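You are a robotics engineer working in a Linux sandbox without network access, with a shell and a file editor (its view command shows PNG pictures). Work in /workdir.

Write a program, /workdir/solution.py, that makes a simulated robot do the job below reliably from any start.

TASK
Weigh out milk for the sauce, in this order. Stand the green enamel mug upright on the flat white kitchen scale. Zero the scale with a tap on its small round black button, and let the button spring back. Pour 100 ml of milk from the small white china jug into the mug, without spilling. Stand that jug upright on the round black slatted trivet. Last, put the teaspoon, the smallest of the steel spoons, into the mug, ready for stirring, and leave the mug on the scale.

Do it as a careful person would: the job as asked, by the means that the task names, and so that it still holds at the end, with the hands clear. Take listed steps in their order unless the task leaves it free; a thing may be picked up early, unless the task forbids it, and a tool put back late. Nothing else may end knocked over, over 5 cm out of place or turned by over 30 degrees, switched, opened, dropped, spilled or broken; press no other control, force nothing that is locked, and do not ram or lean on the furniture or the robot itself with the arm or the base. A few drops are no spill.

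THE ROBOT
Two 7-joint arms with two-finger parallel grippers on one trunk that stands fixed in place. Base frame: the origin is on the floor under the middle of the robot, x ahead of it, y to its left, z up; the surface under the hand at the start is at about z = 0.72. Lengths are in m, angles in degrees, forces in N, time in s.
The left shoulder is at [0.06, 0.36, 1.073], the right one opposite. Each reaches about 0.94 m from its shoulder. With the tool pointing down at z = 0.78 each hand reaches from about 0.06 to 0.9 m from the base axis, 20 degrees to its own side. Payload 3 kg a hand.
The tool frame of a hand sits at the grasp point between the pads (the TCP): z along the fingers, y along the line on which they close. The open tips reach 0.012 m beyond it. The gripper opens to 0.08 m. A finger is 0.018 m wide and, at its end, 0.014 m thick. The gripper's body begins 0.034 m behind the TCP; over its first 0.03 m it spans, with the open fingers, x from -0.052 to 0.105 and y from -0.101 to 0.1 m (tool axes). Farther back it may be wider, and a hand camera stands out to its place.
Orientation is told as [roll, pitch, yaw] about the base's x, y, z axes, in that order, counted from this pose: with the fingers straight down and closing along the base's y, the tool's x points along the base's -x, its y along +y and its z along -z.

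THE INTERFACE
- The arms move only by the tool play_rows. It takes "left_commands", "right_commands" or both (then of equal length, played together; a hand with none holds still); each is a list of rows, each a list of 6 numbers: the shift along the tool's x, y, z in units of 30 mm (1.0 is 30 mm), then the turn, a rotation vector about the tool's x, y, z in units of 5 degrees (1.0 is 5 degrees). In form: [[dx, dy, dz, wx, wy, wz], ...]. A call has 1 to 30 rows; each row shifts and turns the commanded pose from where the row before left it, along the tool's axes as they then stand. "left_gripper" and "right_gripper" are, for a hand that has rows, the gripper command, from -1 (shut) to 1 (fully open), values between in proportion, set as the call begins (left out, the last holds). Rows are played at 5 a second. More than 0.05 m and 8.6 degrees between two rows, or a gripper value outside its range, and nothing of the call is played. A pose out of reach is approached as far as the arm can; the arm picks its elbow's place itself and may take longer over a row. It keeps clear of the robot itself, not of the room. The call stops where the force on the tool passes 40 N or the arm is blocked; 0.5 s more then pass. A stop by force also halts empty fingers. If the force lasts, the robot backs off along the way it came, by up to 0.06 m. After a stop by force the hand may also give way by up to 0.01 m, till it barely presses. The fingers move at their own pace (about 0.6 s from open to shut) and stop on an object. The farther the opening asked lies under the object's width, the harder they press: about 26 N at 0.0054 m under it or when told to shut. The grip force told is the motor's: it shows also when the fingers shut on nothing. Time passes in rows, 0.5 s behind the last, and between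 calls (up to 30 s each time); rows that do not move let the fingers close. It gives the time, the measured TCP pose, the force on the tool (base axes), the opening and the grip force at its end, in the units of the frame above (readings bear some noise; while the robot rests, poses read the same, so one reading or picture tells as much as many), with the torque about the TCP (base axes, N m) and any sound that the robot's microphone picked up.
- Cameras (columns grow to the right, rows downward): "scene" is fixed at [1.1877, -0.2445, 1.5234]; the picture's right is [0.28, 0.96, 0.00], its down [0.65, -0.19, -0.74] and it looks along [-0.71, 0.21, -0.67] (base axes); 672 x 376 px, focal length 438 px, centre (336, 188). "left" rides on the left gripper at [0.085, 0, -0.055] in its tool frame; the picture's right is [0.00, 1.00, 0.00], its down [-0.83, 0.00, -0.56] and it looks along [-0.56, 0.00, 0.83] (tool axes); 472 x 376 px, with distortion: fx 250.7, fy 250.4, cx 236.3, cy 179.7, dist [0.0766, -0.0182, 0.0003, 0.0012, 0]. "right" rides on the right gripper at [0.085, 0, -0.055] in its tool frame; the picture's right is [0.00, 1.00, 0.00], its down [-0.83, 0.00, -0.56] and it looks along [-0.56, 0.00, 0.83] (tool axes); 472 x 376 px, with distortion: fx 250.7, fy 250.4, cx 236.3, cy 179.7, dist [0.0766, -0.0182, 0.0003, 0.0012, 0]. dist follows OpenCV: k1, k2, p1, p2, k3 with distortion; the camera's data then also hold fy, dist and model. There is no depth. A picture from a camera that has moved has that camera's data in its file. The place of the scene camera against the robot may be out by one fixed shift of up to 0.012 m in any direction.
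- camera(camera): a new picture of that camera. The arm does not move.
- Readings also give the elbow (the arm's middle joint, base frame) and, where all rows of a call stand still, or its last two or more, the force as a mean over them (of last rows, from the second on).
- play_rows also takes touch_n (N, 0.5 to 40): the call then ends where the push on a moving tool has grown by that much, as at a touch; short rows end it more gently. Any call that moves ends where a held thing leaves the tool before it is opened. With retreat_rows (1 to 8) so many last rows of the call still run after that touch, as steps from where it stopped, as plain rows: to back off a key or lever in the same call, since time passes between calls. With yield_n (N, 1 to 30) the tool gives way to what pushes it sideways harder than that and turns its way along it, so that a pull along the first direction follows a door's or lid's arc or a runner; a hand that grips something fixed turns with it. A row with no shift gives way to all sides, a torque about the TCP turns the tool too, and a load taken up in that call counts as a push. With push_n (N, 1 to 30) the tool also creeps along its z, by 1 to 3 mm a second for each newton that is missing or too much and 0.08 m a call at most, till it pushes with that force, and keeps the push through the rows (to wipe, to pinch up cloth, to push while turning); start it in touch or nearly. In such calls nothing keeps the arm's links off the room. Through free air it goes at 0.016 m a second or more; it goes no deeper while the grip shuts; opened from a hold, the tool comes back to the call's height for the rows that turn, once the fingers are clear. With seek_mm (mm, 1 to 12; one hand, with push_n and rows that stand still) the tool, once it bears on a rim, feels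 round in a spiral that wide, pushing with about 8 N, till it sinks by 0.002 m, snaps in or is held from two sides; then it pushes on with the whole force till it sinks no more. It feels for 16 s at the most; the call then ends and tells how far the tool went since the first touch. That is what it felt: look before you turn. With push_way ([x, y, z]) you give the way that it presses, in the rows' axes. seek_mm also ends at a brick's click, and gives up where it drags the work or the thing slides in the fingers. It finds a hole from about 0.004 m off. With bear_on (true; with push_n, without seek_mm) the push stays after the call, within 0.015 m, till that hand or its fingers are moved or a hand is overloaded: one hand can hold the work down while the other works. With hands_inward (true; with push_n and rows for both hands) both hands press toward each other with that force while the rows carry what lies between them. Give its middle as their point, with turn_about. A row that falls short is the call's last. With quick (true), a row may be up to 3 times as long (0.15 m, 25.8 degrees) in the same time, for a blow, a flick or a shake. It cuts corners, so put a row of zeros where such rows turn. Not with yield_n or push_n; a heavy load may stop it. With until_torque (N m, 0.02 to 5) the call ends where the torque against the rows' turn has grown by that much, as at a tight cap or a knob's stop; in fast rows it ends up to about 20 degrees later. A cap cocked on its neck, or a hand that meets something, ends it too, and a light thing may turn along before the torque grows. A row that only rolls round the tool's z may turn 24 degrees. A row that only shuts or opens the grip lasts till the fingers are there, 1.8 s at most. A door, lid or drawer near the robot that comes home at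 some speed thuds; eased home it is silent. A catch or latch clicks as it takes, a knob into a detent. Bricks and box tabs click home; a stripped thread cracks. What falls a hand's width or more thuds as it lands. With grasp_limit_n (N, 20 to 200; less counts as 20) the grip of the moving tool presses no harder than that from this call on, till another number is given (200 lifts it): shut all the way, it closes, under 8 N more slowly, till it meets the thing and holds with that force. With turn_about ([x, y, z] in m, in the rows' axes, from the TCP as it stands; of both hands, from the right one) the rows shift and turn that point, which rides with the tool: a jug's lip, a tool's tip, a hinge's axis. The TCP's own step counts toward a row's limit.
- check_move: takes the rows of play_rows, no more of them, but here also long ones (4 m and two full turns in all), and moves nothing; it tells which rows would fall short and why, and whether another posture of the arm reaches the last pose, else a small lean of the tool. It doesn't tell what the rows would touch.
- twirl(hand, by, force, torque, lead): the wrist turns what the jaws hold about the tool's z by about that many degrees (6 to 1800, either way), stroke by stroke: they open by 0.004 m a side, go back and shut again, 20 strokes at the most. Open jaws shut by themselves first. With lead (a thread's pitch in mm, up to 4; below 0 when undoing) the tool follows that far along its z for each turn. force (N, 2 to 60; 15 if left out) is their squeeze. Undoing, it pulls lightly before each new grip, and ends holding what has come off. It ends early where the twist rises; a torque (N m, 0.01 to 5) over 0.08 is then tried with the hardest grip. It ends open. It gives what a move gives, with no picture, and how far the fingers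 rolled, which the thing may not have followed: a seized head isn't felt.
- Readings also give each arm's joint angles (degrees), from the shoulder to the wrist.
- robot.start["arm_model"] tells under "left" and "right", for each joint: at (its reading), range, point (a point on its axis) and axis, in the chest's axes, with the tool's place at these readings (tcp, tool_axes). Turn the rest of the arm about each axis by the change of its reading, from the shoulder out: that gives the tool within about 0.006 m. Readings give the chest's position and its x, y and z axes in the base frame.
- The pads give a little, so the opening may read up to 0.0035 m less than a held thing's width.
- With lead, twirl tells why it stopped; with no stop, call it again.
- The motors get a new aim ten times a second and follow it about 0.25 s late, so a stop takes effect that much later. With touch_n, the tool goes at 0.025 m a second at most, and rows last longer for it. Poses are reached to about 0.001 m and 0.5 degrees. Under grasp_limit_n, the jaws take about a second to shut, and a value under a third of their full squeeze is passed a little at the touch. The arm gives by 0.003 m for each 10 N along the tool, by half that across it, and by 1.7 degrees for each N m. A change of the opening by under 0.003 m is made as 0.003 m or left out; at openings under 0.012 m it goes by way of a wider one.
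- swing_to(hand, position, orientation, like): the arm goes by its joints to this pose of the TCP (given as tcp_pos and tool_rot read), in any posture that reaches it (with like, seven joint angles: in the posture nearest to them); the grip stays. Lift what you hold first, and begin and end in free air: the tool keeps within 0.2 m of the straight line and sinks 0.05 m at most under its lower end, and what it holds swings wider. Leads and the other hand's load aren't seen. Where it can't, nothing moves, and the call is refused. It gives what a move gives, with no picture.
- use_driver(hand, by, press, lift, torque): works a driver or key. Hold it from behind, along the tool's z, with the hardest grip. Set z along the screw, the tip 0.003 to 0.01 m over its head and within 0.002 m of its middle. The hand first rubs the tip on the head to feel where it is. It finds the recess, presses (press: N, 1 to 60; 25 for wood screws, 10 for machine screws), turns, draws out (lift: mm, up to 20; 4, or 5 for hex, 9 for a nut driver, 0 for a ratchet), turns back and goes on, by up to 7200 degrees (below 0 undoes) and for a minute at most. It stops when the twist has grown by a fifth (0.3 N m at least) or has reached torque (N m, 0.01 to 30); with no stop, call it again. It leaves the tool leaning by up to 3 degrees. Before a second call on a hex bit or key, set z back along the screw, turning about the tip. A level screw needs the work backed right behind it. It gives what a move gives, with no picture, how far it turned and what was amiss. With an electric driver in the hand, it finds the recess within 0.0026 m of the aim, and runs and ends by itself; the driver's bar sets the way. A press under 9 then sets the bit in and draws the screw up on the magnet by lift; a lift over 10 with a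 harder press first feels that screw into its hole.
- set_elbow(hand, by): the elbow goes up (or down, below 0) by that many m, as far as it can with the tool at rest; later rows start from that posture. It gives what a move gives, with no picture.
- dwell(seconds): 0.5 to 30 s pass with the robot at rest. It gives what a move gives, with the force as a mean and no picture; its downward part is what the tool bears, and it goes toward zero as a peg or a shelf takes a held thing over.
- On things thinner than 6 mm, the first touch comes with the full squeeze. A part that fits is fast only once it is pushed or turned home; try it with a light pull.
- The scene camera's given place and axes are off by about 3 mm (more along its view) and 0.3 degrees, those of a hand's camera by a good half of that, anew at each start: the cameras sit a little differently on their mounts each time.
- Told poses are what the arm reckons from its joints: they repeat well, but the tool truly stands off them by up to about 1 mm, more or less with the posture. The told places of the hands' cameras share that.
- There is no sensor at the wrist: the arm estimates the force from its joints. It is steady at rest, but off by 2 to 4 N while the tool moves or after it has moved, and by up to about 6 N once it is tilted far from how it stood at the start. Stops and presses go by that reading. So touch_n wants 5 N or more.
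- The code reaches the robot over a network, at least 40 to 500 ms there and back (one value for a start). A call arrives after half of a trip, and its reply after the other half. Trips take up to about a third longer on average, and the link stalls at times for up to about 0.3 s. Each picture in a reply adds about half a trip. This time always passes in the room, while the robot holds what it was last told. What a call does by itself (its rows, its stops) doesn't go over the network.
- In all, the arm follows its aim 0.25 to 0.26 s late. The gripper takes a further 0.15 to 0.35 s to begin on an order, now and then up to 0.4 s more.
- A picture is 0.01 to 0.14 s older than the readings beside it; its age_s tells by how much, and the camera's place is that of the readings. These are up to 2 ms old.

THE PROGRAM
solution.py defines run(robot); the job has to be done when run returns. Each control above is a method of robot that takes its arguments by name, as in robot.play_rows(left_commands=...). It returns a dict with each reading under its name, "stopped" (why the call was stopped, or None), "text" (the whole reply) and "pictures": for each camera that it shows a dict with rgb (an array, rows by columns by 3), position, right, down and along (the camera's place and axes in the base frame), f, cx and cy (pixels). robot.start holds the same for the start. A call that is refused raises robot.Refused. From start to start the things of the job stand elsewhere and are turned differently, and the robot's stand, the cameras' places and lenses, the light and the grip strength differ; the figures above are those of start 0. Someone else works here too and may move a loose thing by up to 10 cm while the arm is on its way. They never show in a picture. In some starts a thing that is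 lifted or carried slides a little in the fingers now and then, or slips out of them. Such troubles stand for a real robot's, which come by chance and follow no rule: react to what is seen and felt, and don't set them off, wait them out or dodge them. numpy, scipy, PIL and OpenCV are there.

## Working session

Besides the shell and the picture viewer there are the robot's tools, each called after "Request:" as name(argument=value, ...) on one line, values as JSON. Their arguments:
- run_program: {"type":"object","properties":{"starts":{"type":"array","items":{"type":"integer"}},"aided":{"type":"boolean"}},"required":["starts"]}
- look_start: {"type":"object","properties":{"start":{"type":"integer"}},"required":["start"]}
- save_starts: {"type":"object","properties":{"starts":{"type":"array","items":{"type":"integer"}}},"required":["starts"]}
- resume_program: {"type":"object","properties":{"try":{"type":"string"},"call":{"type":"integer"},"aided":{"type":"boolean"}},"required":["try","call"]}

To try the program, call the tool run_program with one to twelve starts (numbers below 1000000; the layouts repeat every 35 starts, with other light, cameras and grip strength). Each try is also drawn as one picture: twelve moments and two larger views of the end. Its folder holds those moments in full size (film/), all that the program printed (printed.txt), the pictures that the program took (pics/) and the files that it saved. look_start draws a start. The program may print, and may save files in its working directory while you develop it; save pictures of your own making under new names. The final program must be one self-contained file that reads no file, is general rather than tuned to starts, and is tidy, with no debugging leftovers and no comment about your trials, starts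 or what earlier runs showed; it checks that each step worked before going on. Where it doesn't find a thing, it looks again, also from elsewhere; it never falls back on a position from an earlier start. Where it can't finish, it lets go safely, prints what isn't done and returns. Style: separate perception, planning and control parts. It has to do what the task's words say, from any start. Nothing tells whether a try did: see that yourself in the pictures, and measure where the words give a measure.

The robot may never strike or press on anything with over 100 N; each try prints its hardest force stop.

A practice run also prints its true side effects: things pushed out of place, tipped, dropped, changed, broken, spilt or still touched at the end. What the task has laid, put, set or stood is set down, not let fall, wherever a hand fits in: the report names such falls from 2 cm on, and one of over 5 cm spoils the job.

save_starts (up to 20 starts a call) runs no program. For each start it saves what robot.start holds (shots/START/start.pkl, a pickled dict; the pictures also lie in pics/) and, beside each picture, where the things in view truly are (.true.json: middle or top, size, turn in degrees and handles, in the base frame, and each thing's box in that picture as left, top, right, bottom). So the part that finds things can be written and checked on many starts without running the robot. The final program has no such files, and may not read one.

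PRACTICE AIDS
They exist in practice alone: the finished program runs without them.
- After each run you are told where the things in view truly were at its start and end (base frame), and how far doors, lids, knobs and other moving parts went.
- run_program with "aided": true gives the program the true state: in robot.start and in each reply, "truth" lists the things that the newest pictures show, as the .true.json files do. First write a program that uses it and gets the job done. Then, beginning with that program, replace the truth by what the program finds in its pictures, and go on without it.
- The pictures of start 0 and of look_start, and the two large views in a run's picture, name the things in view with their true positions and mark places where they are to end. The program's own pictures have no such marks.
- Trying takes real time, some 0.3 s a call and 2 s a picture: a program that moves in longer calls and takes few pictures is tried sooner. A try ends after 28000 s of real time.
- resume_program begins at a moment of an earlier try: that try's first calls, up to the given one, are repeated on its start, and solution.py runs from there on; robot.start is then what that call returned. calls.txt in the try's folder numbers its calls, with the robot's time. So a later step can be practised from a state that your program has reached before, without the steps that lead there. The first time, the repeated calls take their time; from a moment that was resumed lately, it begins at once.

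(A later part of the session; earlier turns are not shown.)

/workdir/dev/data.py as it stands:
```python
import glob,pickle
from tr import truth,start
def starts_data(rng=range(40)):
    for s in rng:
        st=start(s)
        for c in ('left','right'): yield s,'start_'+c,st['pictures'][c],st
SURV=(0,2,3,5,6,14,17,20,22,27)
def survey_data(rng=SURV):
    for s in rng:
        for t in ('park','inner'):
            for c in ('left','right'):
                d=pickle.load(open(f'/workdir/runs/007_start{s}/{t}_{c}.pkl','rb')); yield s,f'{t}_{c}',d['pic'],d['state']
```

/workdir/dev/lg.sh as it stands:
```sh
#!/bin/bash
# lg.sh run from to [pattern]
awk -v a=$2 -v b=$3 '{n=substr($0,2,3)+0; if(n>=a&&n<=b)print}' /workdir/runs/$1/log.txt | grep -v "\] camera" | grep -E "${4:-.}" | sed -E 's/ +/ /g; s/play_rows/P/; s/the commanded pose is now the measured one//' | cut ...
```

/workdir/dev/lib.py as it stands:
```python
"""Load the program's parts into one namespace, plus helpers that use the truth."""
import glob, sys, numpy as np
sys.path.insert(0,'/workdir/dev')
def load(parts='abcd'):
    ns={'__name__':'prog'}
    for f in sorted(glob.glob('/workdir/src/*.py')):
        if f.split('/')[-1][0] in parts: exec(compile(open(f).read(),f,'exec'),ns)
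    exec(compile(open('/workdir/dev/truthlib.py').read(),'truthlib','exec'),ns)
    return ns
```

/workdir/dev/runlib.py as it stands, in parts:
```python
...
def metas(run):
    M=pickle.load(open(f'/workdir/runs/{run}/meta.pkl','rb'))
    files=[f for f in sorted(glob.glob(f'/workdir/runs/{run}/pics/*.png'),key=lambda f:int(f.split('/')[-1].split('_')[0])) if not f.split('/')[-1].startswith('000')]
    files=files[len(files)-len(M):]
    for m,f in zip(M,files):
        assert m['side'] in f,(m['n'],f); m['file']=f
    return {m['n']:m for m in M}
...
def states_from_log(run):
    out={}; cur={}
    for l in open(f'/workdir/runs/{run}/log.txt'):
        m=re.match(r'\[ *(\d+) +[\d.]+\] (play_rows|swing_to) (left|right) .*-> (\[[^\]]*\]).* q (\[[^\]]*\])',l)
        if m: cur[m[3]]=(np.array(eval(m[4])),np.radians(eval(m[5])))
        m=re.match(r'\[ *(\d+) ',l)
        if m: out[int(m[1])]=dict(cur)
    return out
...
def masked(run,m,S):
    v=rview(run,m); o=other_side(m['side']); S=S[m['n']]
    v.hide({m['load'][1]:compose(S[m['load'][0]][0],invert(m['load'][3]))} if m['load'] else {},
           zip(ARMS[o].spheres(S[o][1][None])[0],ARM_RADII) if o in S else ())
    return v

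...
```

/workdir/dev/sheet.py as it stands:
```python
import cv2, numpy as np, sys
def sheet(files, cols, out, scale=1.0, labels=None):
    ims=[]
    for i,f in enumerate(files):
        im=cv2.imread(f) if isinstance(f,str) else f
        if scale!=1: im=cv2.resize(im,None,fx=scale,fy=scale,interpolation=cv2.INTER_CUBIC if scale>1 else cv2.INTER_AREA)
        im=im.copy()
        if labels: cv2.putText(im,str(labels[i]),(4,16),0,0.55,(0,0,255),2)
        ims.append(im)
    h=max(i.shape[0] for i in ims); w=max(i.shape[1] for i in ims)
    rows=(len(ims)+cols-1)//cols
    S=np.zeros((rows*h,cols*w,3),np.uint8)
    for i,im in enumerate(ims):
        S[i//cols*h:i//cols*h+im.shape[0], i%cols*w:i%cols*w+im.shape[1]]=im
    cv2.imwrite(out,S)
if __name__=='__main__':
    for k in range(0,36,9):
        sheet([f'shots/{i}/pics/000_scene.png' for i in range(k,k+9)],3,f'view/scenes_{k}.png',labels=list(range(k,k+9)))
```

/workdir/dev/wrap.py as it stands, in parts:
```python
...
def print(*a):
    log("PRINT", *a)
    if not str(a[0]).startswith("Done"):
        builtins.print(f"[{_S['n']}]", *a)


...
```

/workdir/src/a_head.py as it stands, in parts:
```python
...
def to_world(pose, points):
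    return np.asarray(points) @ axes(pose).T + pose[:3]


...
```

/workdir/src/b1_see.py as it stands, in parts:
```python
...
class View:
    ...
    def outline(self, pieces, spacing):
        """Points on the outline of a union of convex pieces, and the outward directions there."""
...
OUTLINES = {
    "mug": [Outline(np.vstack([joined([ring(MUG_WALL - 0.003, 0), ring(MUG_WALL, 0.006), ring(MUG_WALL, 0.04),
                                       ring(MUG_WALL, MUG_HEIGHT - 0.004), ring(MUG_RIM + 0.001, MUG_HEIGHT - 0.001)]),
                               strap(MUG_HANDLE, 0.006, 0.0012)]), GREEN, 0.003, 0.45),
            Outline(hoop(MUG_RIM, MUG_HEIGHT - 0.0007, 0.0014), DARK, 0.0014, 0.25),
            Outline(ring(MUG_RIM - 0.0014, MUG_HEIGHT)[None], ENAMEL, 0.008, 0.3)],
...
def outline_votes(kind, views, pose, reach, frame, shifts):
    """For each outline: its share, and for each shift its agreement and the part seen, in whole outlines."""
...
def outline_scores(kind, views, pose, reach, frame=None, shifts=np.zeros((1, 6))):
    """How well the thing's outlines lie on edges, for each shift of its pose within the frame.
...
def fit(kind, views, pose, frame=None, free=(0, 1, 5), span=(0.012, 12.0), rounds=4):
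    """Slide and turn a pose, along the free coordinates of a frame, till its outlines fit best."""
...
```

View /workdir/view/a.png

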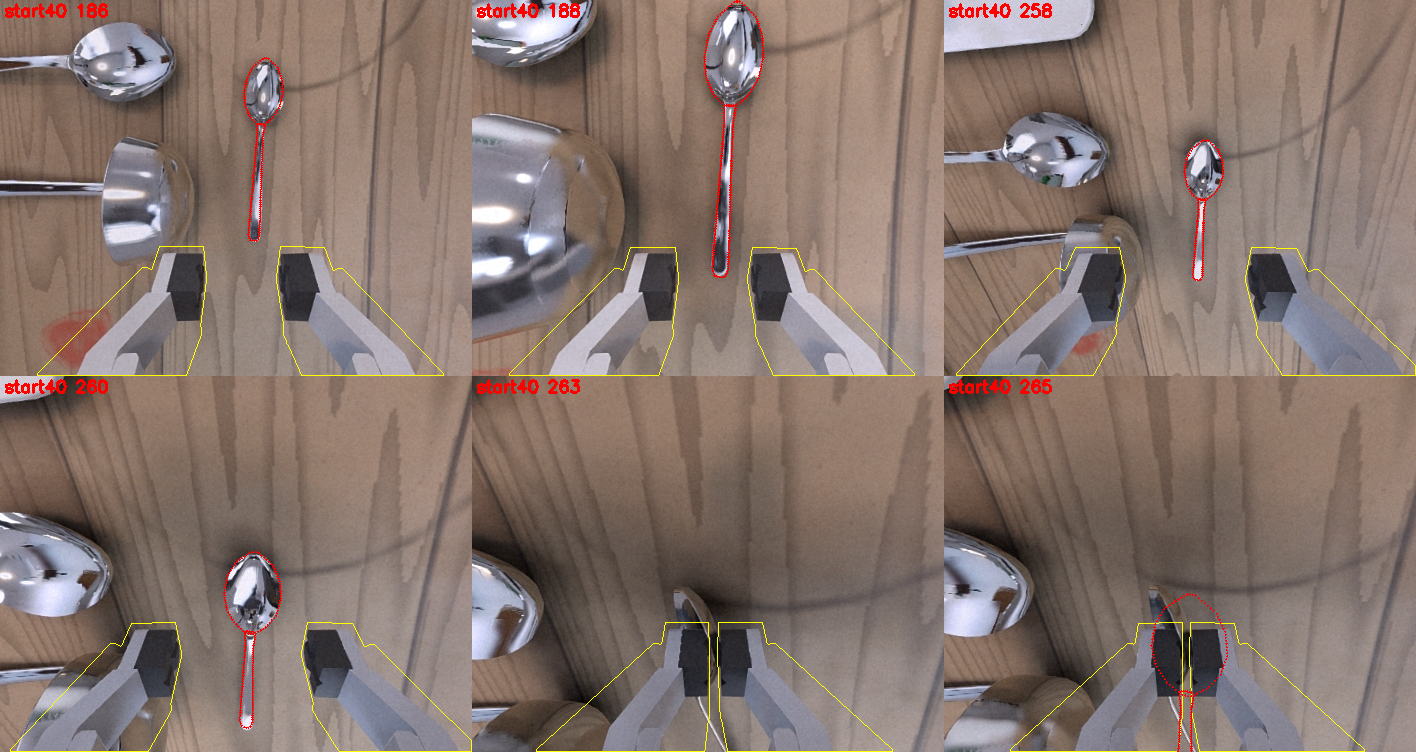

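```bash
cd /workdir; for r in 43 50; do W=200 dev/lg.sh 014_start$r 0 25 "SEE|PLAN"; done;  W=200 dev/lg.sh 014_start60 0 120 "SEE (mug|trivet)|PLAN|PRINT|HOLD"; cd dev; python runlib.py 4 014_start43:5m,7m,10m,17m,21m,23m 014_start50:17m 014_start60:5t,6t,8t,11t,66m
```

```text
[ 12 20.7] SEE scale 0.84 [ 0.8289 0.0468 0.72 0. -0. -0.0637] notruth
[ 12 20.7] SEE trivet 0.81 [ 0.507 -0.4557 0.72 0. -0. 0. ] err [-2. 2.3 0. ] [0. 0. 0.] tilt None
[ 12 20.7] SEE mug 0.6 [ 0.4881 0.0598 0.72 0. -0. 71.3443] err [0.5 1.2 0. ] [ 0. 0. -2.7] tilt 0
[ 12 20.7] SEE jug 0.78 [ 0.5893 -0.1274 0.72 0. -0. 68.0593] err [0.7 1.4 0. ] [0. 0. 0.1] tilt 0
[ 12 20.7] SEE spoon 0.73 [ 0.5567 0.3347 0.72 0. -0. 157.0488] err [ 1.7 -1.3 0. ] [0. 0. 1.] tilt 0
[ 13 53.9] PLAN left 1.6 of 12 [ 0.02 0.034 0.064 0. 0. 150. ] [ -11. -8. 44. 136. 7. 50. -110.]
[ 15 55.7] SEE mug 0.71 [ 0.4883 0.0614 0.72 0. -0. 74.4491] err [0.7 2.8 0. ] [0. 0. 0.4] tilt 0
[ 17 58.4] SEE mug 0.52 [ 0.5078 0.0031 0.72 0. -0. -125.2053] err [1.4 6.4 0. ] [ 0. 0. 161.8] tilt 0
[ 19 92.3] PLAN left 2.7 of 71 [-0.039 0. 0.064 0. 0. 90. ] [ -8. 12. 44. 119. -10. 53. 6.]
[ 21 94.2] SEE mug 0.56 [ 0.5075 -0.0002 0.72 0. -0. -127.0695] err [1.2 3.1 0. ] [ 0. 0. 159.9] tilt 0
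[ 23 96.7] SEE mug 0.67 [ 0.5068 0.0007 0.72 0. -0. -130.2088] err [0.5 4. 0. ] [ 0. 0. 156.8] tilt 0
[ 12 20.2] SEE scale 0.91 [ 0.6782 0.1937 0.72 0. -0. -0.8057] notruth
[ 12 20.2] SEE trivet 0.84 [ 0.4847 -0.4274 0.72 0. -0. 0. ] err [0.7 2.6 0. ] [0. 0. 0.] tilt 0
[ 12 20.2] SEE mug 0.6 [ 0.3506 0.2301 0.72 0. -0. -93.2615] err [ 1.7 -1.9 0. ] [ 0. 0. -0.3] tilt 0
[ 12 20.2] SEE jug 0.77 [ 0.3698 -0.2257 0.72 0. -0. 103.8262] err [2. 3.3 0. ] [ 0. 0. -0.2] tilt 0
[ 12 20.2] SEE spoon 0.67 [ 0.3287 0.4713 0.72 0. -0. 81.427 ] err [ 2.7 -1.7 0. ] [ 0. 0. -0.6] tilt 0
[ 13 52.4] PLAN left 3.7 of 27 [-0.034 0.019 0.064 0. 20. 60. ] [ -7. -14. 26. 141. 0. 71. -16.]
[ 15 54.5] SEE mug 0.71 [ 0.3487 0.2315 0.72 0. -0. -92.8737] err [-0.2 -0.5 0. ] [0. 0. 0.1] tilt 0
[ 17 57.3] SEE mug 0.33 [ 0.33 0.1422 0.72 0. -0. -134.6945] err [0.1 1.2 0. ] [ 0. 0. -41.7] tilt 0
[ 19 64.5] PLAN left 0.3 of 6 [ 38. -9. -14. 137. -2. 76. 2.]
[ 21 66.4] SEE mug 0.72 [ 0.3297 0.1404 0.72 0. -0. -92.9918] err [-0.2 -0.6 0. ] [0. 0. 0.] tilt 0
[ 23 76.7] PLAN left 2.5 of 39 [ 0.02 0.034 0.064 0. 0. 150. ] [ 44. -23. -6. 154. -3. 49. 98.]
[ 25 78.6] SEE mug 0.67 [ 0.3309 0.1383 0.72 0. -0. -93.4836] err [ 1.1 -2.7 0. ] [ 0. 0. -0.5] tilt 0
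[ 12 17.1] SEE trivet 0.81 [ 0.6839 -0.3722 0.72 0. -0. 0. ] err [365.9 -39.2 0. ] [0. 0. 0.] tilt 0
[ 12 17.1] SEE mug 0.66 [ 0.3317 0.1021 0.72 0. -0. -28.0831] err [ 1.7 -1.7 0. ] [0. 0. 0.9] tilt 0
[ 31 105.9] PLAN left 2.5 of 49 [ 0.02 -0.034 0.064 0. 0. 210. ] [ 12. -24. 36. 150. 18. 51. -144.]
[ 33 107.5] SEE mug 0.7 [ 0.331 0.1036 0.72 0. -0. -28.2371] err [ 0.9 -0.2 0. ] [0. 0. 0.8] tilt 0
[ 35 109.5] SEE mug 0.58 [ 0.3321 0.1031 0.72 0. -0. -27.9754] err [ 2.1 -0.7 0. ] [0. 0. 1.] tilt 0
[ 38 114.4] HOLD mug 0.45 [ 0.0191 -0.034 0.067 -0. 0.5287 -150. ] err [ 0.3 1.2 -2. ] [-0.1 0.4 2.7] tilt 0
[ 40 116.5] HOLD mug 0.6 [ 0.0191 -0.034 0.067 -0. 0.5287 -150. ] err [-0. 1. -1.1] [-0.5 0.3 2.9] tilt 1
[ 42 123.4] HOLD mug 0.53 [ 0.0191 -0.034 0.067 -0. 0.5287 -150. ] err [-1. 0.1 -1.4] [-0.2 0.8 2.9] tilt 1
[ 44 125.5] HOLD mug 0.54 [ 0.0191 -0.034 0.067 -0. 0.5287 -150. ] err [-0.8 0.5 -0.9] [-0.2 0.8 2.9] tilt 1
[ 50 136.0] SEE mug 0.63 [ 0.6366 0.1959 0.738 0. -0. 116.7617] err [-1.6 2.2 0. ] [ 0. 0. -0.2] tilt 0
[ 52 140.2] PLAN left 0.3 of 12 [-14. 30. 37. 91. -15. 89. 11.]
[ 54 141.8] SEE mug 0.58 [ 0.6363 0.1947 0.738 0. -0. 116.0408] err [-2. 1. 0.] [ 0. 0. -1.] tilt 0
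[ 56 145.7] PLAN left 0.9 of 8 [ -6. 21. 19. 100. 9. 78. 38.]
[ 58 147.2] SEE mug 0.58 [ 0.6368 0.1945 0.738 0. -0. 116.1451] err [-1.5 0.8 0. ] [ 0. 0. -0.9] tilt 0
[ 58 147.2] PRINT Done: stand the mug on the scale
[ 60 151.1] PLAN left 0.3 of 12 [-14. 30. 38. 92. -15. 89. 10.]
[ 62 152.7] SEE mug 0.56 [ 0.6362 0.1949 0.738 0. -0. 116.34 ] err [-2.1 1.2 0. ] [ 0. 0. -0.7] tilt 0
[ 64 156.6] PLAN left 0.9 of 8 [ -5. 21. 19. 100. 9. 78. 38.]
[ 66 158.2] SEE mug 0.2 [ 0.6024 0.0204 0.72 0. -0. 146.4324] err [ -35.9 -173.3 -18. ] [ 0. 0. 29.4] tilt 0
[ 66 158.2] PRINT Trying again: the mug is not in view.
[ 68 165.6] PLAN left 0.3 of 12 [-12. 34. 37. 86. -16. 91. 11.]
[ 70 167.0] SEE mug 0.49 [ 0.637 0.1947 0.738 0. -0. 116.4402] err [-1.2 1. 0. ] [ 0. 0. -0.6] tilt 0
[ 72 173.6] PLAN left 0.3 of 12 [-14. 30. 38. 92. -15. 89. 10.]
[ 74 175.1] SEE mug 0.57 [ 0.6362 0.1948 0.738 0. -0. 116.1495] err [-2.1 1. 0. ] [ 0. 0. -0.9] tilt 0
[ 76 179.0] PLAN left 0.9 of 8 [ -5. 21. 19. 100. 9. 78. 38.]
[ 78 180.6] SEE mug 0.58 [ 0.6367 0.1948 0.738 0. -0. 116.0208] err [-1.6 1. 0. ] [ 0. 0. -1.] tilt 0
[ 81 190.1] PLAN right 3.7 of 80 [ 14. 53. 61. 73. -60. 96. 11.]
[ 83 191.9] SEE mug 0.2 [ 0.636 0.1949 0.738 0. -0. 12.7973] err [-2.2 1.2 0. ] [ 0. 0. -104.2] tilt 0
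[ 89 214.1] PLAN left 0.3 of 12 [-14. 30. 38. 92. -15. 89. 10.]
[ 91 215.7] SEE mug 0.57 [ 0.6362 0.1949 0.738 0. -0. 116.3664] err [-2. 1.2 0. ] [ 0. 0. -0.6] tilt 0
[ 93 219.6] PLAN left 0.9 of 8 [ -6. 21. 19. 100. 9. 78. 38.]
[ 95 221.2] SEE mug 0.58 [ 0.6366 0.1946 0.738 0. -0. 116.0965] err [-1.7 0.8 0. ] [ 0. 0. -0.9] tilt 0
[ 95 221.2] PRINT Done: zero the scale
[ 97 225.1] PLAN left 0.3 of 12 [-14. 30. 38. 92. -15. 89. 10.]
[ 99 226.7] SEE mug 0.55 [ 0.6361 0.1946 0.738 0. -0. 116.5687] err [-2.2 0.9 0. ] [ 0. 0. -0.4] tilt 0
[101 230.6] PLAN left 0.9 of 8 [ -5. 21. 19. 100. 9. 78. 38.]
[103 232.2] SEE mug 0.15 [ 0.643 0.2046 0.738 0. -0. 126.9202] err [ 4.7 10.8 0. ] [0. 0. 9.9] tilt 0
[103 232.2] PRINT Trying again: the mug is not in view.
[105 239.9] PLAN left 0.3 of 12 [-12. 34. 37. 86. -16. 91. 11.]
[107 241.1] SEE mug 0.58 [ 0.6369 0.1947 0.738 0. -0. 116.4605] err [-1.4 1. 0. ] [ 0. 0. -0.5] tilt 0
[109 243.9] PLAN left 0.3 of 12 [-14. 30. 38. 92. -15. 89. 10.]
[111 245.5] SEE mug 0.57 [ 0.6362 0.1949 0.738 0. -0. 116.2349] err [-2.1 1.2 0. ] [ 0. 0. -0.8] tilt 0
[113 249.3] PLAN left 0.9 of 8 [ -5. 21. 19. 100. 9. 78. 38.]
[115 250.9] SEE mug 0.22 [ 0.5993 0.0247 0.72 0. -0. 149.1625] err [ -38.9 -169. -18. ] [ 0. 0. 32.2] tilt 0
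[115 250.9] PRINT Trying again: the mug is not in view.
[117 258.4] PLAN left 0.3 of 12 [-12. 34. 37. 86. -16. 91. 11.]
[119 259.5] SEE mug 0.54 [ 0.6368 0.1945 0.738 0. -0. 116.4242] err [-1.5 0.8 0. ] [ 0. 0. -0.6] tilt 0Traceback (most recent call last):
  File "/workdir/dev/runlib.py", line 35, in <module>
    if c in kinds: th.append((k,m['things'][k]))
                                ~~~~~~~~~~~^^^
KeyError: 'mug'
```

```bash
cd /workdir/dev; python runlib.py 4 014_start43:17,21m,23m 014_start50:17 014_start60:5,6,8,11,64,58m,66m,78m,103m,115m 2>&1 | tail -1; python - <<'E'
import pickle
M=pickle.load(open('/workdir/runs/014_start60/meta.pkl','rb')); print([m['n'] for m in M][:30])
E
```

```text
KeyError: 64
[2, 4, 5, 6, 8, 11, 14, 17, 20, 23, 26, 29, 33, 35, 38, 40, 42, 44, 45, 50, 54, 58, 62, 66, 70, 74, 78, 83, 91, 95]
```

```bash
cd /workdir/dev; python runlib.py 4 014_start43:17,21m,23m 014_start50:17 014_start60:5,6,8,11,58m,66m,78m,103m 2>&1 | tail -1
```

```text
(no output)
```

View /workdir/view/a.png

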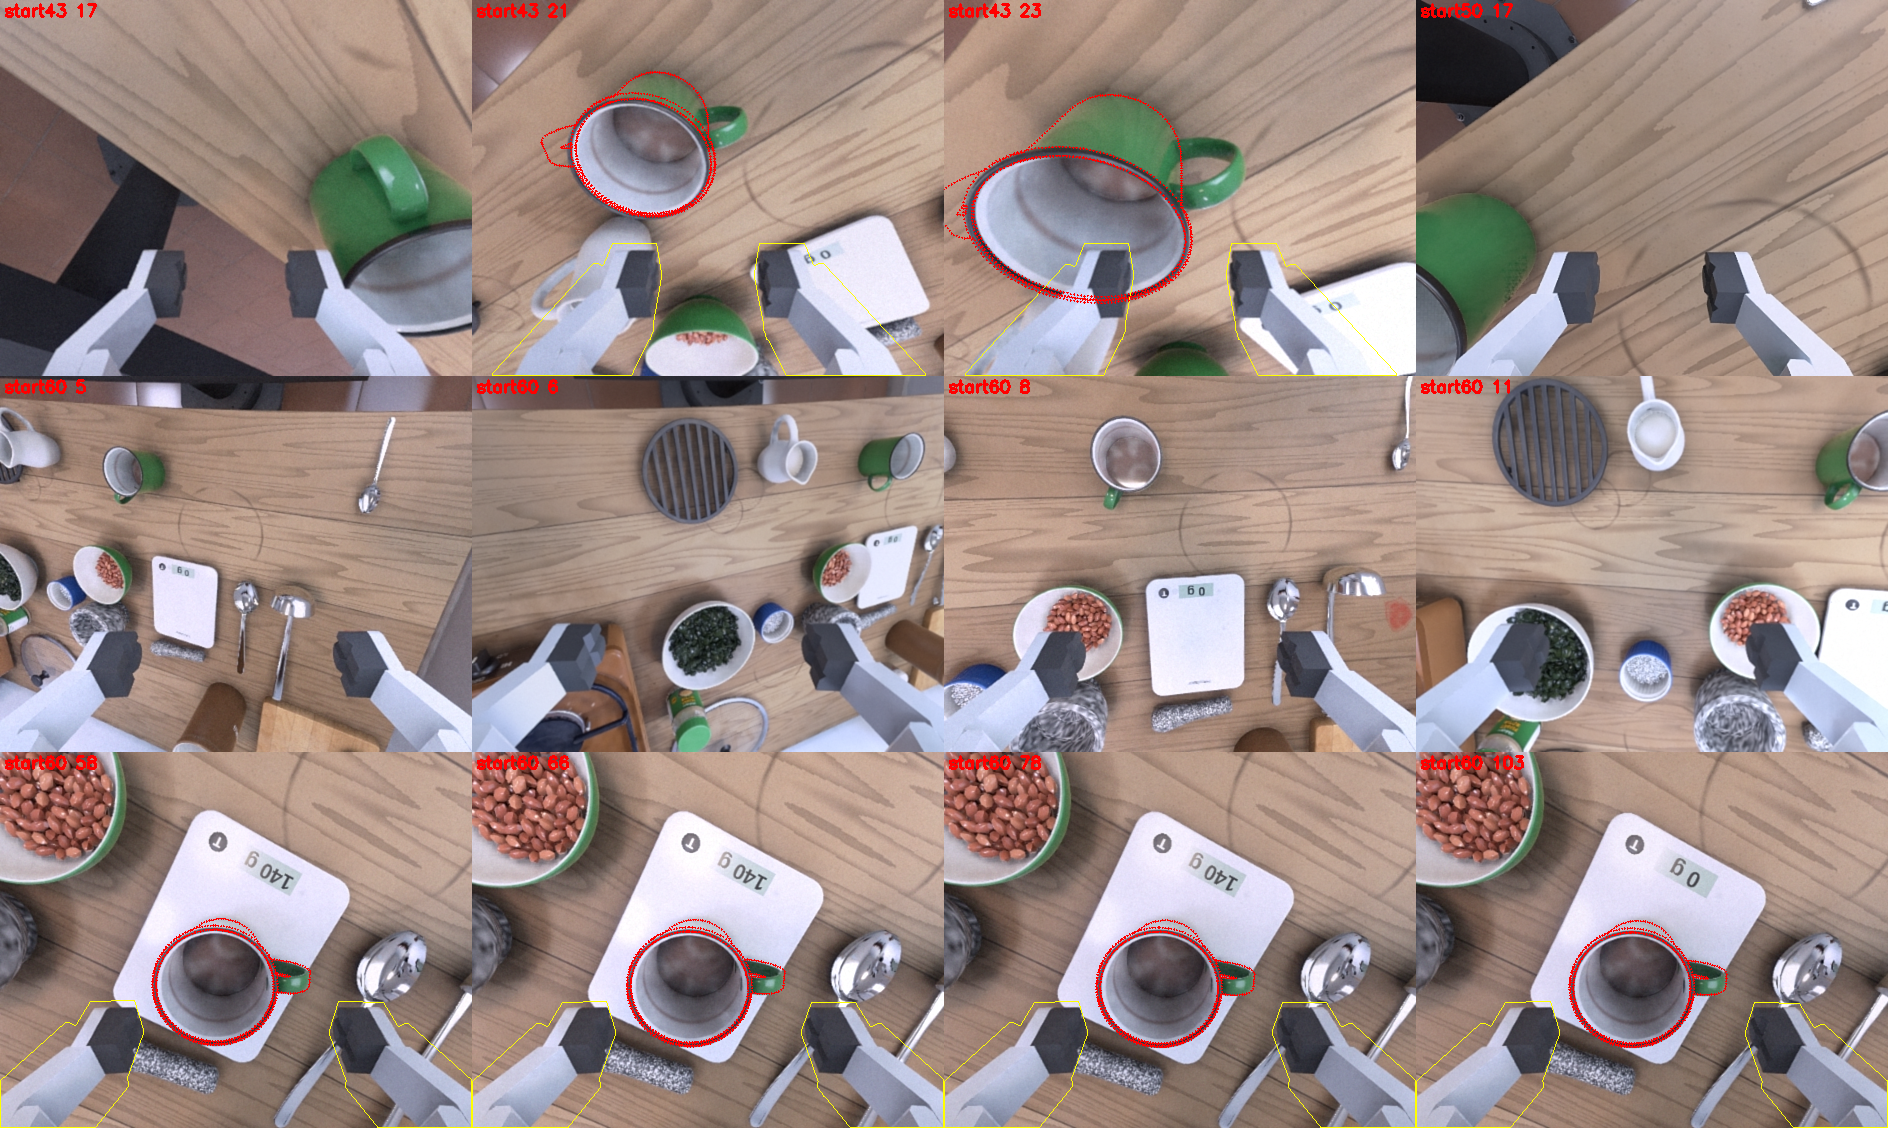

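```bash
cd /workdir/dev; cat > t_m.py <<'E'
from runlib import *
run='014_start60'; M=metas(run); S=states_from_log(run)
for n in (58,66,78,103,115):
    m=M[n]; v=masked(run,m,S); p=m['things']['mug']
    print(n,p, [round(float(outline_scores('mug',[v],p,r)[0]),2) for r in (0.0048,0.0024,0.002,0.0012)], fit('mug',[v],p))
    for sh,a,s in outline_votes('mug',[v],p,0.002,p,np.zeros((1,6))): print('   ',sh,a,s)
    for o in OUTLINES['mug']:
        pts,out=v.outline(to_world(p,o.pieces),0.002); print('   ',len(pts),np.round(((pts-pts.mean(0))*out).sum(1).mean(),4))
E
python t_m.py
```

```text
58 [  0.6363   0.1947   0.738    0.      -0.     116.0408] [0.19, 0.49, 0.58, 0.61] Sighting(score=np.float64(0.5823330345214067), pose=array([  0.6366,   0.1951,   0.738 ,   0.    ,  -0.    , 116.0999]))
    0.45 [0.4925] [1.]
    0.25 [0.8673] [1.]
    0.3 [0.4621] [1.]
    185 0.0394
    238 0.0028
    123 0.0411
66 [  0.6362   0.1949   0.738    0.      -0.     116.34  ] [0.2, 0.49, 0.56, 0.57] Sighting(score=np.float64(0.5831387511054342), pose=array([  0.6367,   0.1952,   0.738 ,   0.    ,  -0.    , 116.1858]))
    0.45 [0.4591] [1.]
    0.25 [0.852] [1.]
    0.3 [0.4599] [1.]
    186 0.0393
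    238 0.0028
    123 0.0411
78 [  0.6362   0.1948   0.738    0.      -0.     116.1495] [0.19, 0.49, 0.56, 0.57] Sighting(score=np.float64(0.5809630629856888), pose=array([  0.6365,   0.1953,   0.738 ,   0.    ,  -0.    , 116.0571]))
    0.45 [0.481] [1.]
    0.25 [0.8514] [1.]
    0.3 [0.4316] [1.]
    185 0.0388
    238 0.0028
    123 0.0411
103 [  0.6361   0.1946   0.738    0.      -0.     116.5687] [0.19, 0.47, 0.53, 0.51] Sighting(score=np.float64(0.15187018173781408), pose=array([  0.6425,   0.2051,   0.738 ,   0.    ,  -0.    , 126.6029]))
    0.45 [0.4522] [1.]
    0.25 [0.8042] [1.]
    0.3 [0.4193] [1.]
    186 0.0393
    238 0.0028
    123 0.0411
115 [  0.6362   0.1949   0.738    0.      -0.     116.2349] [0.2, 0.48, 0.56, 0.6] Sighting(score=np.float64(0.1578132569239636), pose=array([  0.6423,   0.2049,   0.738 ,   0.    ,  -0.    , 125.9893]))
    0.45 [0.4741] [1.]
    0.25 [0.86] [1.]
    0.3 [0.4534] [1.]
    186 0.039
    238 0.0028
    123 0.0411
```

```bash
cd /workdir; W=215 dev/lg.sh 014_start38 170 182; echo; W=215 dev/lg.sh 014_start41 200 210;echo; W=215 dev/lg.sh 014_start41 230 241; echo; W=215 dev/lg.sh 014_start58 178 215 "HOLD|PLAN|STOP|SEE sp"; echo;  W=215 dev/lg.sh 014_start52 195 204
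```

```text
[170 331.5] P left 7 {} -> [0.7418, 0.0715, 1.0005, 0.0, 0.0, -23.0] w 0.08 g 0.1 F [-1.3, 0.4, -1.0] q [-13, 56, 62, 69, -48, 81, 20] 
[171 333.7] swing_to left 0 {} -> [0.5957, 0.2752, 1.0, 0.1, 9.9, 8.4] w 0.08 g 0.0 F [0.2, 1.2, -2.2] q [-34, 12, 44, 117, -6, 64, 21] 
[171 333.7] PLAN left 5.0 of 74 [ -0.002 0. 0.014 0. 10. 180. ] [-36. 12. 46. 117. -6. 65. 22.]
[172 335.8] P left 7 {'left_gripper': -0.32200000000000006} -> [0.5965, 0.2742, 0.8335, 0.2, 10.2, 7.9] w 0.0273 g 0.1 F [-0.4, 1.2, -0.2] q [-25, 30, 34, 120, -20, 46, 29] 
[173 335.8] SEE spoon 0.83 [ 0.5951 0.2752 0.72 0. -0. -172.1527] err [ 0.1 -0.8 0. ] [ 0. 0. -0.2] tilt 0
[174 337.9] P left 6 {'left_gripper': -0.32200000000000006} -> [0.5971, 0.2749, 0.7691, 0.2, 10.1, 7.9] w 0.0273 g 0.0 F [0.2, 1.0, -1.1] q [-22, 38, 30, 118, -26, 40, 33] 
[175 337.9] SEE spoon 0.9 [ 0.5955 0.2757 0.72 0. -0. -172.1454] err [ 0.5 -0.3 0. ] [ 0. 0. -0.1] tilt 0
[176 340.7] P left 10 {'touch_n': 8} -> [0.5975, 0.275, 0.7337, 0.2, 10.1, 7.9] w 0.0273 g 0.0 F [0.3, 1.1, -0.4] q [-20, 43, 27, 116, -28, 38, 34] 
[177 342.6] P left 4 {'left_gripper': -1.0} -> [0.5974, 0.275, 0.7337, 0.2, 10.1, 7.9] w 0.0049 g 37.1 F [0.0, 1.1, -0.1] q [-20, 43, 27, 116, -28, 38, 34] 
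[178 342.6] HOLD spoon 0.57 [ -0.0004 0. 0.0219 -0. 0.4414 180. ] err [-1.6 -0.5 -6.8] [-0.2 -9.7 0.9] tilt 3
[179 344.6] P left 5 {} -> [0.5979, 0.2756, 0.7545, 0.2, 10.1, 7.9] w 0.0064 g 0.0 F [0.1, 1.0, -0.9] q [-21, 40, 28, 118, -26, 39, 33] 
[180 344.6] HOLD spoon 0.66 [ 0.0078 0. 0.0367 -0. -1.9253 180. ] err [-4.2 0.7 -1. ] [ -0.2 -12. -0.1] tilt 4
[181 345.7] P left 14 {} -> [0.5978, 0.2756, 0.7542, 0.2, 10.1, 7.9] w 0.0 g 26.7 F [0.3, 1.2, -1.1] q [-21, 40, 28, 118, -26, 39, 33] STOP stopped in row 1 (left hand): the held thing left the tool; 
[181 345.7] move short [ 0.0002 -0.0004 -0.0927 0.2 0.1 0.0454]
[182 347.3] dwell right 0 {'seconds': 1.0} -> [0.3598, -0.4499, 1.13, 19.9, 13.9, 0.0] w 0.08 g 0.1 F [-0.1, 1.4, 0.5] q [-7, -32, -15, 139, 7, 92, -17] 

[200 380.1] swing_to left 0 {} -> [0.3245, 0.6334, 0.9998, 0.2, -20.0, -106.1] w 0.0799 g 0.1 F [1.4, -0.8, 1.6] q [-36, -13, -14, 142, 6, 69, -158] 
[200 380.1] PLAN left 7.9 of 17 [ 0.05 0. 0.015 0. -20. 180. ] [ -40. -13. -9. 142. 7. 69. -158.]
[201 382.1] P left 7 {'left_gripper': 0.2649999999999999} -> [0.2863, 0.5936, 0.8356, -0.3, -20.0, -105.5] w 0.051 g 0.1 F [-0.7, -1.1, 2.7] q [-34, 2, -15, 157, 14, 40, -166] 
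[202 382.1] SEE spoon 0.9 [ 0.2736 0.5457 0.72 0. -0. 74.8085] err [-0.4 -0.3 0. ] [0. 0. 0.8] tilt 0
[203 384.2] P left 6 {'left_gripper': 0.2649999999999999} -> [0.2856, 0.5947, 0.7705, -0.3, -20.2, -105.0] w 0.051 g 0.1 F [-2.9, -3.1, 0.4] q [-38, 15, -8, 155, 23, 31, -173] 
[204 384.2] SEE spoon 0.84 [ 0.2738 0.5459 0.72 0. -0. 74.5081] err [-0.2 -0.1 0. ] [0. 0. 0.5] tilt 0
[205 387.1] P left 10 {'touch_n': 8} -> [0.2858, 0.5941, 0.7353, -0.4, -20.2, -105.0] w 0.051 g 0.2 F [-1.4, -1.9, 0.2] q [-40, 22, -5, 152, 27, 26, -177] 
[206 389.0] P left 4 {'left_gripper': -1.0} -> [0.2856, 0.594, 0.7353, -0.4, -20.2, -105.0] w 0.0274 g 29.0 F [-1.4, -1.5, 0.5] q [-40, 22, -5, 152, 27, 26, -177] 
[207 389.0] HOLD spoon 0.83 [ 0.0532 0. 0.0173 -0. -18.6725 -180. ] err [-1.5 -3.7 0.5] [ 0.4 1.5 -0.1] tilt 3
[208 391.0] P left 5 {} -> [0.2858, 0.5941, 0.7552, -0.4, -20.2, -105.0] w 0.0274 g 29.3 F [-0.7, -1.1, -2.3] q [-39, 18, -7, 154, 25, 29, -175] 
[209 391.0] HOLD spoon 0.95 [ 0.0532 -0. 0.0173 -0. -18.6725 180. ] err [-1.3 -3.6 0.4] [ 0.4 1.5 -0.1] tilt 3
[210 393.0] P left 6 {} -> [0.2857, 0.5943, 0.7825, -0.3, -20.0, -105.0] w 0.0174 g 0.1 F [-0.6, -0.9, -1.2] q [-38, 12, -9, 156, 21, 32, -172] STOP stopped in row 6 (left hand): the held thing left the tool; 
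[210 393.0] move short [-0.0015 0.0001 -0.0024 -0.3 0. 0.4919]

[230 456.9] swing_to left 0 {} -> [0.3443, 0.613, 0.9997, 0.1, -19.9, -119.4] w 0.0797 g 0.0 F [0.5, -2.6, 1.7] q [-12, -15, -32, 141, -1, 70, -160] 
[230 456.9] PLAN left 9.0 of 16 [ 0.05 0. 0.015 0. -20. 180. ] [ -11. -15. -32. 141. -1. 70. -160.]
[231 458.9] P left 7 {'left_gripper': 0.2649999999999999} -> [0.3125, 0.5864, 0.8349, 0.1, -20.0, -119.4] w 0.0507 g 0.2 F [-1.0, -1.1, 2.2] q [-10, 4, -33, 154, 12, 42, -173] 
[232 458.9] SEE spoon 0.87 [ 0.2901 0.5436 0.72 0. -0. 60.6234] err [0.1 0.6 3. ] [0. 0. 1.6] tilt 13
[233 461.1] P left 6 {'left_gripper': 0.2649999999999999} -> [0.3137, 0.5869, 0.7703, 0.1, -19.9, -119.4] w 0.0507 g 0.1 F [0.5, -4.0, 2.1] q [-13, 18, -26, 151, 28, 34, -185] 
[234 461.1] SEE spoon 0.81 [ 0.2899 0.543 0.72 0. -0. 60.5974] err [-0.1 0. 3. ] [0. 0. 1.6] tilt 13
[235 464.0] P left 10 {'touch_n': 8} -> [0.3133, 0.5866, 0.7353, 0.1, -19.9, -119.4] w 0.0507 g 0.1 F [-0.2, -3.7, 2.1] q [-15, 26, -22, 149, 35, 31, -190] 
[236 465.9] P left 4 {'left_gripper': -1.0} -> [0.3132, 0.5866, 0.7352, 0.0, -19.9, -119.4] w 0.0269 g 29.3 F [-0.2, -3.7, 2.0] q [-15, 26, -22, 149, 35, 31, -190] 
[237 465.9] HOLD spoon 0.56 [ 0.0515 0. 0.0148 -0. -19.0852 -180. ] err [-1.2 -1.5 4.2] [ 0. 0.8 -0.4] tilt 12
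[238 467.9] P left 5 {} -> [0.3132, 0.5859, 0.7555, -0.1, -20.2, -119.4] w 0.0269 g 29.1 F [-0.9, -1.8, -2.3] q [-14, 22, -25, 150, 31, 33, -187] 
[239 467.9] HOLD spoon 0.6 [ 0.0377 0. 0.0144 -0. -24.8196 -180. ] err [ 6.3 12.2 1.1] [ 0.1 -4.6 0.6] tilt 12
[240 470.4] P left 7 {} -> [0.3128, 0.5861, 0.7946, 0.0, -20.2, -119.4] w 0.0269 g 28.9 F [-1.0, -3.2, -0.5] q [-11, 13, -30, 152, 22, 37, -181] 
[241 470.4] HOLD spoon 0.59 [ 0.0377 0. 0.0144 -0. -24.8196 -180. ] err [ 5.9 11.3 1.2] [ 0. -4.6 0.6] tilt 12

[178 349.3] PLAN left 7.5 of 26 [ 0.004 0. 0.015 0. 20. 0. ] [ 35. -18. -49. 140. -16. 73. 2.]
[180 351.4] SEE spoon 0.87 [ 0.3779 0.4581 0.72 0. -0. 4.867 ] err [-0.1 0.1 0. ] [ 0. 0. -0.1] tilt 0
[182 353.6] SEE spoon 0.88 [ 0.378 0.458 0.72 0. -0. 4.9496] err [ 0. -0. 0.] [ 0. 0. -0.1] tilt 0
[185 358.6] HOLD spoon 0.47 [-0.001 -0. 0.0176 0. -2.5449 0. ] err [-1.7 -0. -1.1] [ 0. 22.7 0.3] tilt 0
[187 360.8] HOLD spoon 0.56 [ 0.0041 0. 0.0149 0. 20. -0. ] err [-0. -0.1 0.9] [0. 0.2 0.3] tilt 0
[189 364.6] HOLD spoon 0.59 [ 0.0041 0. 0.0149 0. 20. -0. ] err [-0.4 -0.1 0.8] [0. 0.2 0.3] tilt 0
[192 373.6] HOLD spoon 0.56 [ 0.0041 0. 0.0149 0. 20. -0. ] err [-0.2 0.2 1. ] [-0.2 0.2 0.3] tilt 0
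[194 378.7] P left 12 {'touch_n': 6} -> [0.3046, -0.0008, 0.7353, -0.2, 20.2, 0.2] w 0.0051 g 34.8 F [0.2, -0.6, 0.3] q [69, 31, -14, 135, 44, 36, 16] STOP stopped in row 11 (left hand): the force on the tool change
[197 383.7] SEE spoon 0.84 [ 0.3002 -0.0006 0.72 0. -0. 0.0896] err [-0.8 0.4 0. ] [0. 0. 0.1] tilt 0
[201 397.4] PLAN left 3.1 of 69 [ -0.05 0. 0.015 0. 20. 180. ] [-47. 45. 119. 150. -64. 70. -67.]
[203 399.5] SEE spoon 0.9 [ 0.2995 -0.0006 0.72 0. -0. 0.1222] err [-1.5 0.4 0. ] [0. 0. 0.1] tilt 0
[205 401.8] SEE spoon 0.9 [ 0.3001 -0.0006 0.72 0. -0. 0.165 ] err [-0.9 0.4 0. ] [0. 0. 0.2] tilt 0
[208 406.8] HOLD spoon 0.75 [ -0.0546 0. 0.0166 0. 28.9187 -180. ] err [-0.2 0.5 -9.2] [-0.2 8.9 0.5] tilt 0
[210 409.0] HOLD spoon 0.88 [ -0.0546 0. 0.0166 0. 28.9187 -180. ] err [ 0.4 0.3 15.2] [-0.2 8.9 0.5] tilt 11
[212 410.8] HOLD spoon 0.87 [ -0.0546 0. 0.0166 0. 28.9187 -180. ] err [ 0.2 0.5 19.5] [-0.2 9. 0.5] tilt 13
[214 418.3] P left 17 {} -> [0.528, 0.1662, 0.9289, 0.1, -27.3, -179.7] w 0.0 g 26.1 F [-1.8, -1.6, 0.0] q [-47, 57, 79, 112, -39, 86, -128] STOP stopped in row 12 (left hand): the held thing left the tool; 

[195 335.2] P left 7 {'left_gripper': -0.32200000000000006} -> [0.3801, 0.4141, 0.8351, 0.1, -20.1, 172.0] w 0.0268 g 0.2 F [0.9, 2.4, 1.3] q [-10, 2, 3, 156, -8, 41, -189] 
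[196 335.2] SEE spoon 0.8 [ 0.3756 0.4161 0.72 0. -0. -7.3423] err [ 0.6 -0.9 0. ] [ 0. 0. -0.3] tilt 0
[197 337.1] P left 6 {'left_gripper': -0.32200000000000006} -> [0.3794, 0.4161, 0.7699, -0.3, -20.1, 173.1] w 0.0268 g 0.1 F [1.1, 1.7, 1.3] q [-10, 15, 1, 155, -12, 30, -184] 
[198 337.1] SEE spoon 0.82 [ 0.3757 0.4163 0.72 0. -0. -7.1781] err [ 0.7 -0.7 0. ] [ 0. 0. -0.2] tilt 0
[199 339.8] P left 10 {'touch_n': 8} -> [0.3794, 0.4162, 0.7351, -0.3, -20.1, 173.1] w 0.0268 g 0.0 F [0.6, 0.0, 2.1] q [-10, 22, 0, 153, -14, 25, -183] 
[200 341.6] P left 4 {'left_gripper': -1.0} -> [0.3793, 0.4162, 0.7351, -0.3, -20.1, 173.1] w 0.0053 g 26.1 F [0.6, 0.0, 2.1] q [-10, 22, 0, 153, -14, 25, -183] 
[201 341.6] HOLD spoon 0.55 [ 0.0041 -0. 0.0149 -0. -20. 180. ] err [0.2 0.8 1.3] [ 0.3 0.1 -0. ] tilt 2
[202 343.3] P left 5 {} -> [0.3793, 0.4162, 0.7549, -0.3, -20.1, 173.1] w 0.0053 g 26.2 F [0.7, 0.6, -1.7] q [-11, 18, 1, 154, -13, 28, -184] 
[203 343.3] HOLD spoon 0.6 [ 0.0041 -0. 0.0149 -0. -20. 180. ] err [0.2 0.8 1.1] [ 0.3 0.1 -0. ] tilt 2
[204 346.6] P left 12 {} -> [0.3786, 0.4158, 0.8296, -0.3, -20.1, 173.1] w 0.0053 g 26.5 F [0.1, 1.4, -1.1] q [-12, 3, 3, 157, -9, 40, -188] 
```

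```bash
cd /workdir/dev; cat truthlib.py lib.py t_search.py t_plan.py; ls; ls ../runs | cut -d_ -f1 | uniq -c
```

```text
TRUE_NAMES = {"mug": "enamel mug", "jug": "milk jug", "spoon": "teaspoon", "scale": "kitchen scale", "trivet": "trivet"}


CLUSTER = {"kitchen scale": (-0.018, 0, 0.17, 0.22, -90, 0.738), "ladle": (0.017, 0.255, 0.309, 0.082, 180, 0.807),
           "groundnut bowl": (-0.068, -0.195, 0.15, 0.148, 180, 0.788), "mortar": (0.082, -0.22, 0.13, 0.127, 180, 0.81),
           "serving spoon": (0.017, 0.155, 0.268, 0.057, 180, 0.742), "salt dish": (0.042, -0.365, 0.09, 0.088, 180, 0.766),
           "pestle": (0.132, -0.015, 0.15, 0.04, 90, 0.759), "utensil crock": (0.257, 0.125, 0.11, 0.11, 0, 0.88),
           "bowl of boiled managu": (0.0, -0.55, 0.2, 0.2, 0, 0.8)}


def completed(T):
    T = dict(T)
    pan = T["kitchen scale pan"]["top"]
    for name, (dx, dy, a, b, yaw, top) in CLUSTER.items():
        T.setdefault(name, {"centre": [pan[0] + dx, pan[1] + dy, 0], "size": [a, b], "yaw": yaw, "foot_top_z": [TABLE, top]})
    return T


def true_pose(T, kind):
    t = T.get(TRUE_NAMES[kind])
    if t is None:
        return None
    yaw = t["yaw"]
    if kind == "trivet":
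        c = t.get("centre", t.get("top"))
        return make_pose((c[0], c[1], TABLE))
    c, foot = np.array(t["centre"], float), t["foot_top_z"][0]
    if kind == "mug":
        c = c - 0.016 * heading(yaw)
    if kind == "jug":
        c, yaw = c - 0.0175 * heading(yaw), yaw + 180
    if kind == "scale":
        yaw += 90
    return make_pose((c[0], c[1], foot), yaw=wrap(yaw))


def true_relief(T):
    relief = Relief(np.full(Relief.SHAPE, TABLE), np.zeros(Relief.SHAPE, bool))
    P = relief.places
    for name, t in T.items():
        if "foot_top_z" not in t or name in ("enamel mug", "milk jug", "teaspoon") or t["foot_top_z"][0] > 0.76:
            continue
        local = (P - [*t["centre"][:2], 0]) @ axes(make_pose((0, 0, 0), yaw=t["yaw"]))
        a, b = t["size"][0] / 2, t["size"][1] / 2
        top = t["foot_top_z"][1]
        if abs(a - b) < 0.006:
            inside = np.hypot(local[..., 0], local[..., 1]) < a
        else:
            inside = (np.abs(local[..., 0]) < a) & (np.abs(local[..., 1]) < b)
        if name == "ladle":
            inside &= (local[..., 0] > a - 0.08) | (np.abs(local[..., 1]) < 0.012)
        relief.heights[inside] = np.maximum(relief.heights[inside], top)
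    pan = T["kitchen scale"]["centre"]
    relief.clear[:] = (relief.heights <= TABLE) & (P[..., 0] > pan[0] - 0.42) & (P[..., 1] < pan[1] + 0.52)
    return relief


def view_of(pic, state, side):
    hand = np.r_[state[side + "_tcp_pos"], state[side + "_tool_rot"]]
    return View(pic, hand, state[side + "_gripper_width"], camera_offset(pic, hand, pic))


def load_view(f):
    import pickle
    d = pickle.load(open(f, "rb"))
    return view_of(d["pic"], d["state"], "left" if "left" in f.split("/")[-1] else "right"), d


def drawn(view, things, zoom=2):
    im = cv2.resize(view.rgb[:, :, ::-1].astype(np.uint8), None, fx=zoom, fy=zoom, interpolation=cv2.INTER_CUBIC)
    for c in cv2.findContours((view.tones[..., 3] < 0.5).astype(np.uint8), cv2.RETR_LIST, cv2.CHAIN_APPROX_NONE)[0]:
        cv2.polylines(im, [c * zoom], True, (0, 255, 255))
    for kind, pose in things:
        if pose is None:
            continue
        for pieces, *_ in OUTLINES[kind]:
            P, N = view.outline(to_world(pose, pieces), 2 * view.pixel_size(pose))
            for p in view.project(P):
                cv2.circle(im, tuple(int(round(x * 16)) for x in (p + 0.5) * zoom - 0.5), 10, (0, 0, 255), -1, shift=4)
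    return im


def true_jug(m):
    c = np.array(m["centre"]); az = m["yaw"] + 180
    h = np.array(m["handles"][0]) - c
    t = np.degrees(np.arctan2(h[2], -h @ heading(az)) - np.arctan2(0.014, 0.053))
    p = make_pose((0, 0, 0), pitch=m["tilt"] * (1 if t > 0 else -1), yaw=az)
    p[:3] = c - axes(p) @ [-0.0175, 0, 0.05]
    return p
"""Load the program's parts into one namespace, plus helpers that use the truth."""
import glob, sys, numpy as np
sys.path.insert(0,'/workdir/dev')
def load(parts='abcd'):
    ns={'__name__':'prog'}
    for f in sorted(glob.glob('/workdir/src/*.py')):
        if f.split('/')[-1][0] in parts: exec(compile(open(f).read(),f,'exec'),ns)
    exec(compile(open('/workdir/dev/truthlib.py').read(),'truthlib','exec'),ns)
    return ns
import sys,time
from lib import load
ns=load('abc'); globals().update(ns)
from data import *
np.set_printoptions(precision=4,suppress=True,linewidth=220)
mode=sys.argv[1]
for s in map(int,sys.argv[2:]):
    T=completed(truth(s)); V={}
    for _,tag,pic,st in list(starts_data([s]))+(list(survey_data([s])) if s in SURV else []): V[tag]=view_of(pic,st,tag.split('_')[1])
    views=[v for t,v in V.items() if t[0] in mode]
    out=[]; sc=Scene()
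    for kind in sc.missing:
        t0=time.time(); p=true_pose(T,kind); r=sc._search(kind,views); dt=time.time()-t0; sc.things[kind]=r.pose
        e=flat_distance(r.pose,p)*1000; a=0 if kind=='trivet' else wrap(r.pose[5]-p[5])
        bad=e>8 or abs(a)>12
        out.append(f'{kind} {r.score:.2f} {e:4.1f} {a:4.0f}'+(f' BAD(true {fit(kind,views,p).score:.2f})' if bad else '')+f' {dt:.0f}s')
    print(s,' | '.join(out),flush=True)
import sys,time; from lib import load
globals().update(load('abc'))
from data import *
np.set_printoptions(precision=3,suppress=True,linewidth=200)
def best(ps): return min(ps,key=lambda p:p.cost) if ps else None
def desc(p): return 'NONE' if p is None else f'{p.side[0]}{p.cost:.1f}'
def both(ps): return '/'.join(desc(best([p for p in ps if p.side==sd])) for sd in SIDES)
for s in map(int,sys.argv[2:]):
    T=completed(truth(s)); st=start(s); t0=time.time()
    P=Planner(st); th={k:true_pose(T,k) for k in TRUE_NAMES}
    if th['scale'] is None: continue
    if sys.argv[1]=='c': base=Carver([view_of(pic,x,tag.split('_')[1]) for _,tag,pic,x in list(starts_data([s]))+list(survey_data([s]))],th).relief()
    else: base=true_relief(T)
    def rel(*ex): return base.with_things({k:v for k,v in th.items() if k not in ex})
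    out=[s,th['scale'][:2]]
    def fetch(kind,goals):
        r=rel(kind); on=lambda pose:P.hauls(kind,pose,GRIPS[kind][0](pose,r),goals,r)
        ps=on(th[kind]); out.extend([kind,both(ps)])
        if not ps or ps[0].cost>5:
            t=time.time(); st=P.stopovers(on,th[kind],r); p2=P.hauls(kind,th[kind],GRIPS[kind][1](th[kind],r),lambda sd,h:st,r)
            out.append(f'(stop {len(st)} {both(p2)} {time.time()-t:.0f}s)')
            if p2 and (not ps or p2[0].cost+2<ps[0].cost):
                ps=on(compose(p2[0].path[-1],invert(p2[0].choice.hand))); out.append(both(ps))
        return ps
    p=fetch('mug',lambda sd,h:mug_goals(th['scale'],P.shoulders))[0]
    th['mug']=compose(p.path[-1],invert(p.choice.hand))
    r=rel(); ps=sum([P.tap(sd,th['scale'],r) for sd in SIDES],[]); out+=['tap',both(ps),best(ps).path[-1][3:]]
    pl=fetch('jug',lambda sd,h:pour_goals(th['mug'],h,P.arms[sd].shoulder)); r=rel('jug')
    for sd in SIDES:
      for p in [p for p in pl if p.side==sd][:3]:
        w=best(P.watch(p,th['scale'],th['mug']))
        out.append('w'+desc(w))
        if w:
            i=-len(POUR_TILTS)-1
            d=best(P.deliver(sd,'jug',p.path[i],p.choice.hand,p.joints[i],trivet_goals(th['trivet']),r))
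            out.append('t'+desc(d)); break
    th['jug']=raised(th['trivet'],TRIVET_HEIGHT)
    ps=fetch('spoon',lambda sd,h:spoon_goals(th['mug'],h))
    if ps: out+=[ps[0].choice.hand[3:],round(compose(ps[0].path[-1],invert(ps[0].choice.hand))[4])]
    print(*out,f'{time.time()-t0:.0f}s',flush=True)
am.py
base.py
chk.py
data.py
e1.py
e2.py
e3.py
e4.py
kin.py
lg.sh
lib.py
pk.py
runlib.py
s1.py
sheet.py
sub.py
t_aside.py
t_base.py
t_bea.py
t_block.py
t_cam.py
t_col.py
t_disp.py
t_fing.py
t_flaky.py
t_fp.py
t_gl.py
t_hand.py
t_hit.py
t_hold.py
t_inp.py
t_lens.py
t_m.py
t_mug.py
t_ocr.py
t_ocr2.py
t_ov.py
t_pad.py
t_pad2.py
t_pad3.py
t_plan.py
t_rel.py
t_search.py
t_shape.py
t_shape2.py
t_show.py
t_sp.py
t_state.py
t_surv.py
t_sw.py
t_sz.py
t_two.py
t_x.py
tr.py
truthlib.py
wrap.py
      1 003
      1 004
      1 005
      1 006
     10 007
      4 008
      1 009
      1 010
      4 011
      4 012
     12 013
     12 014
```

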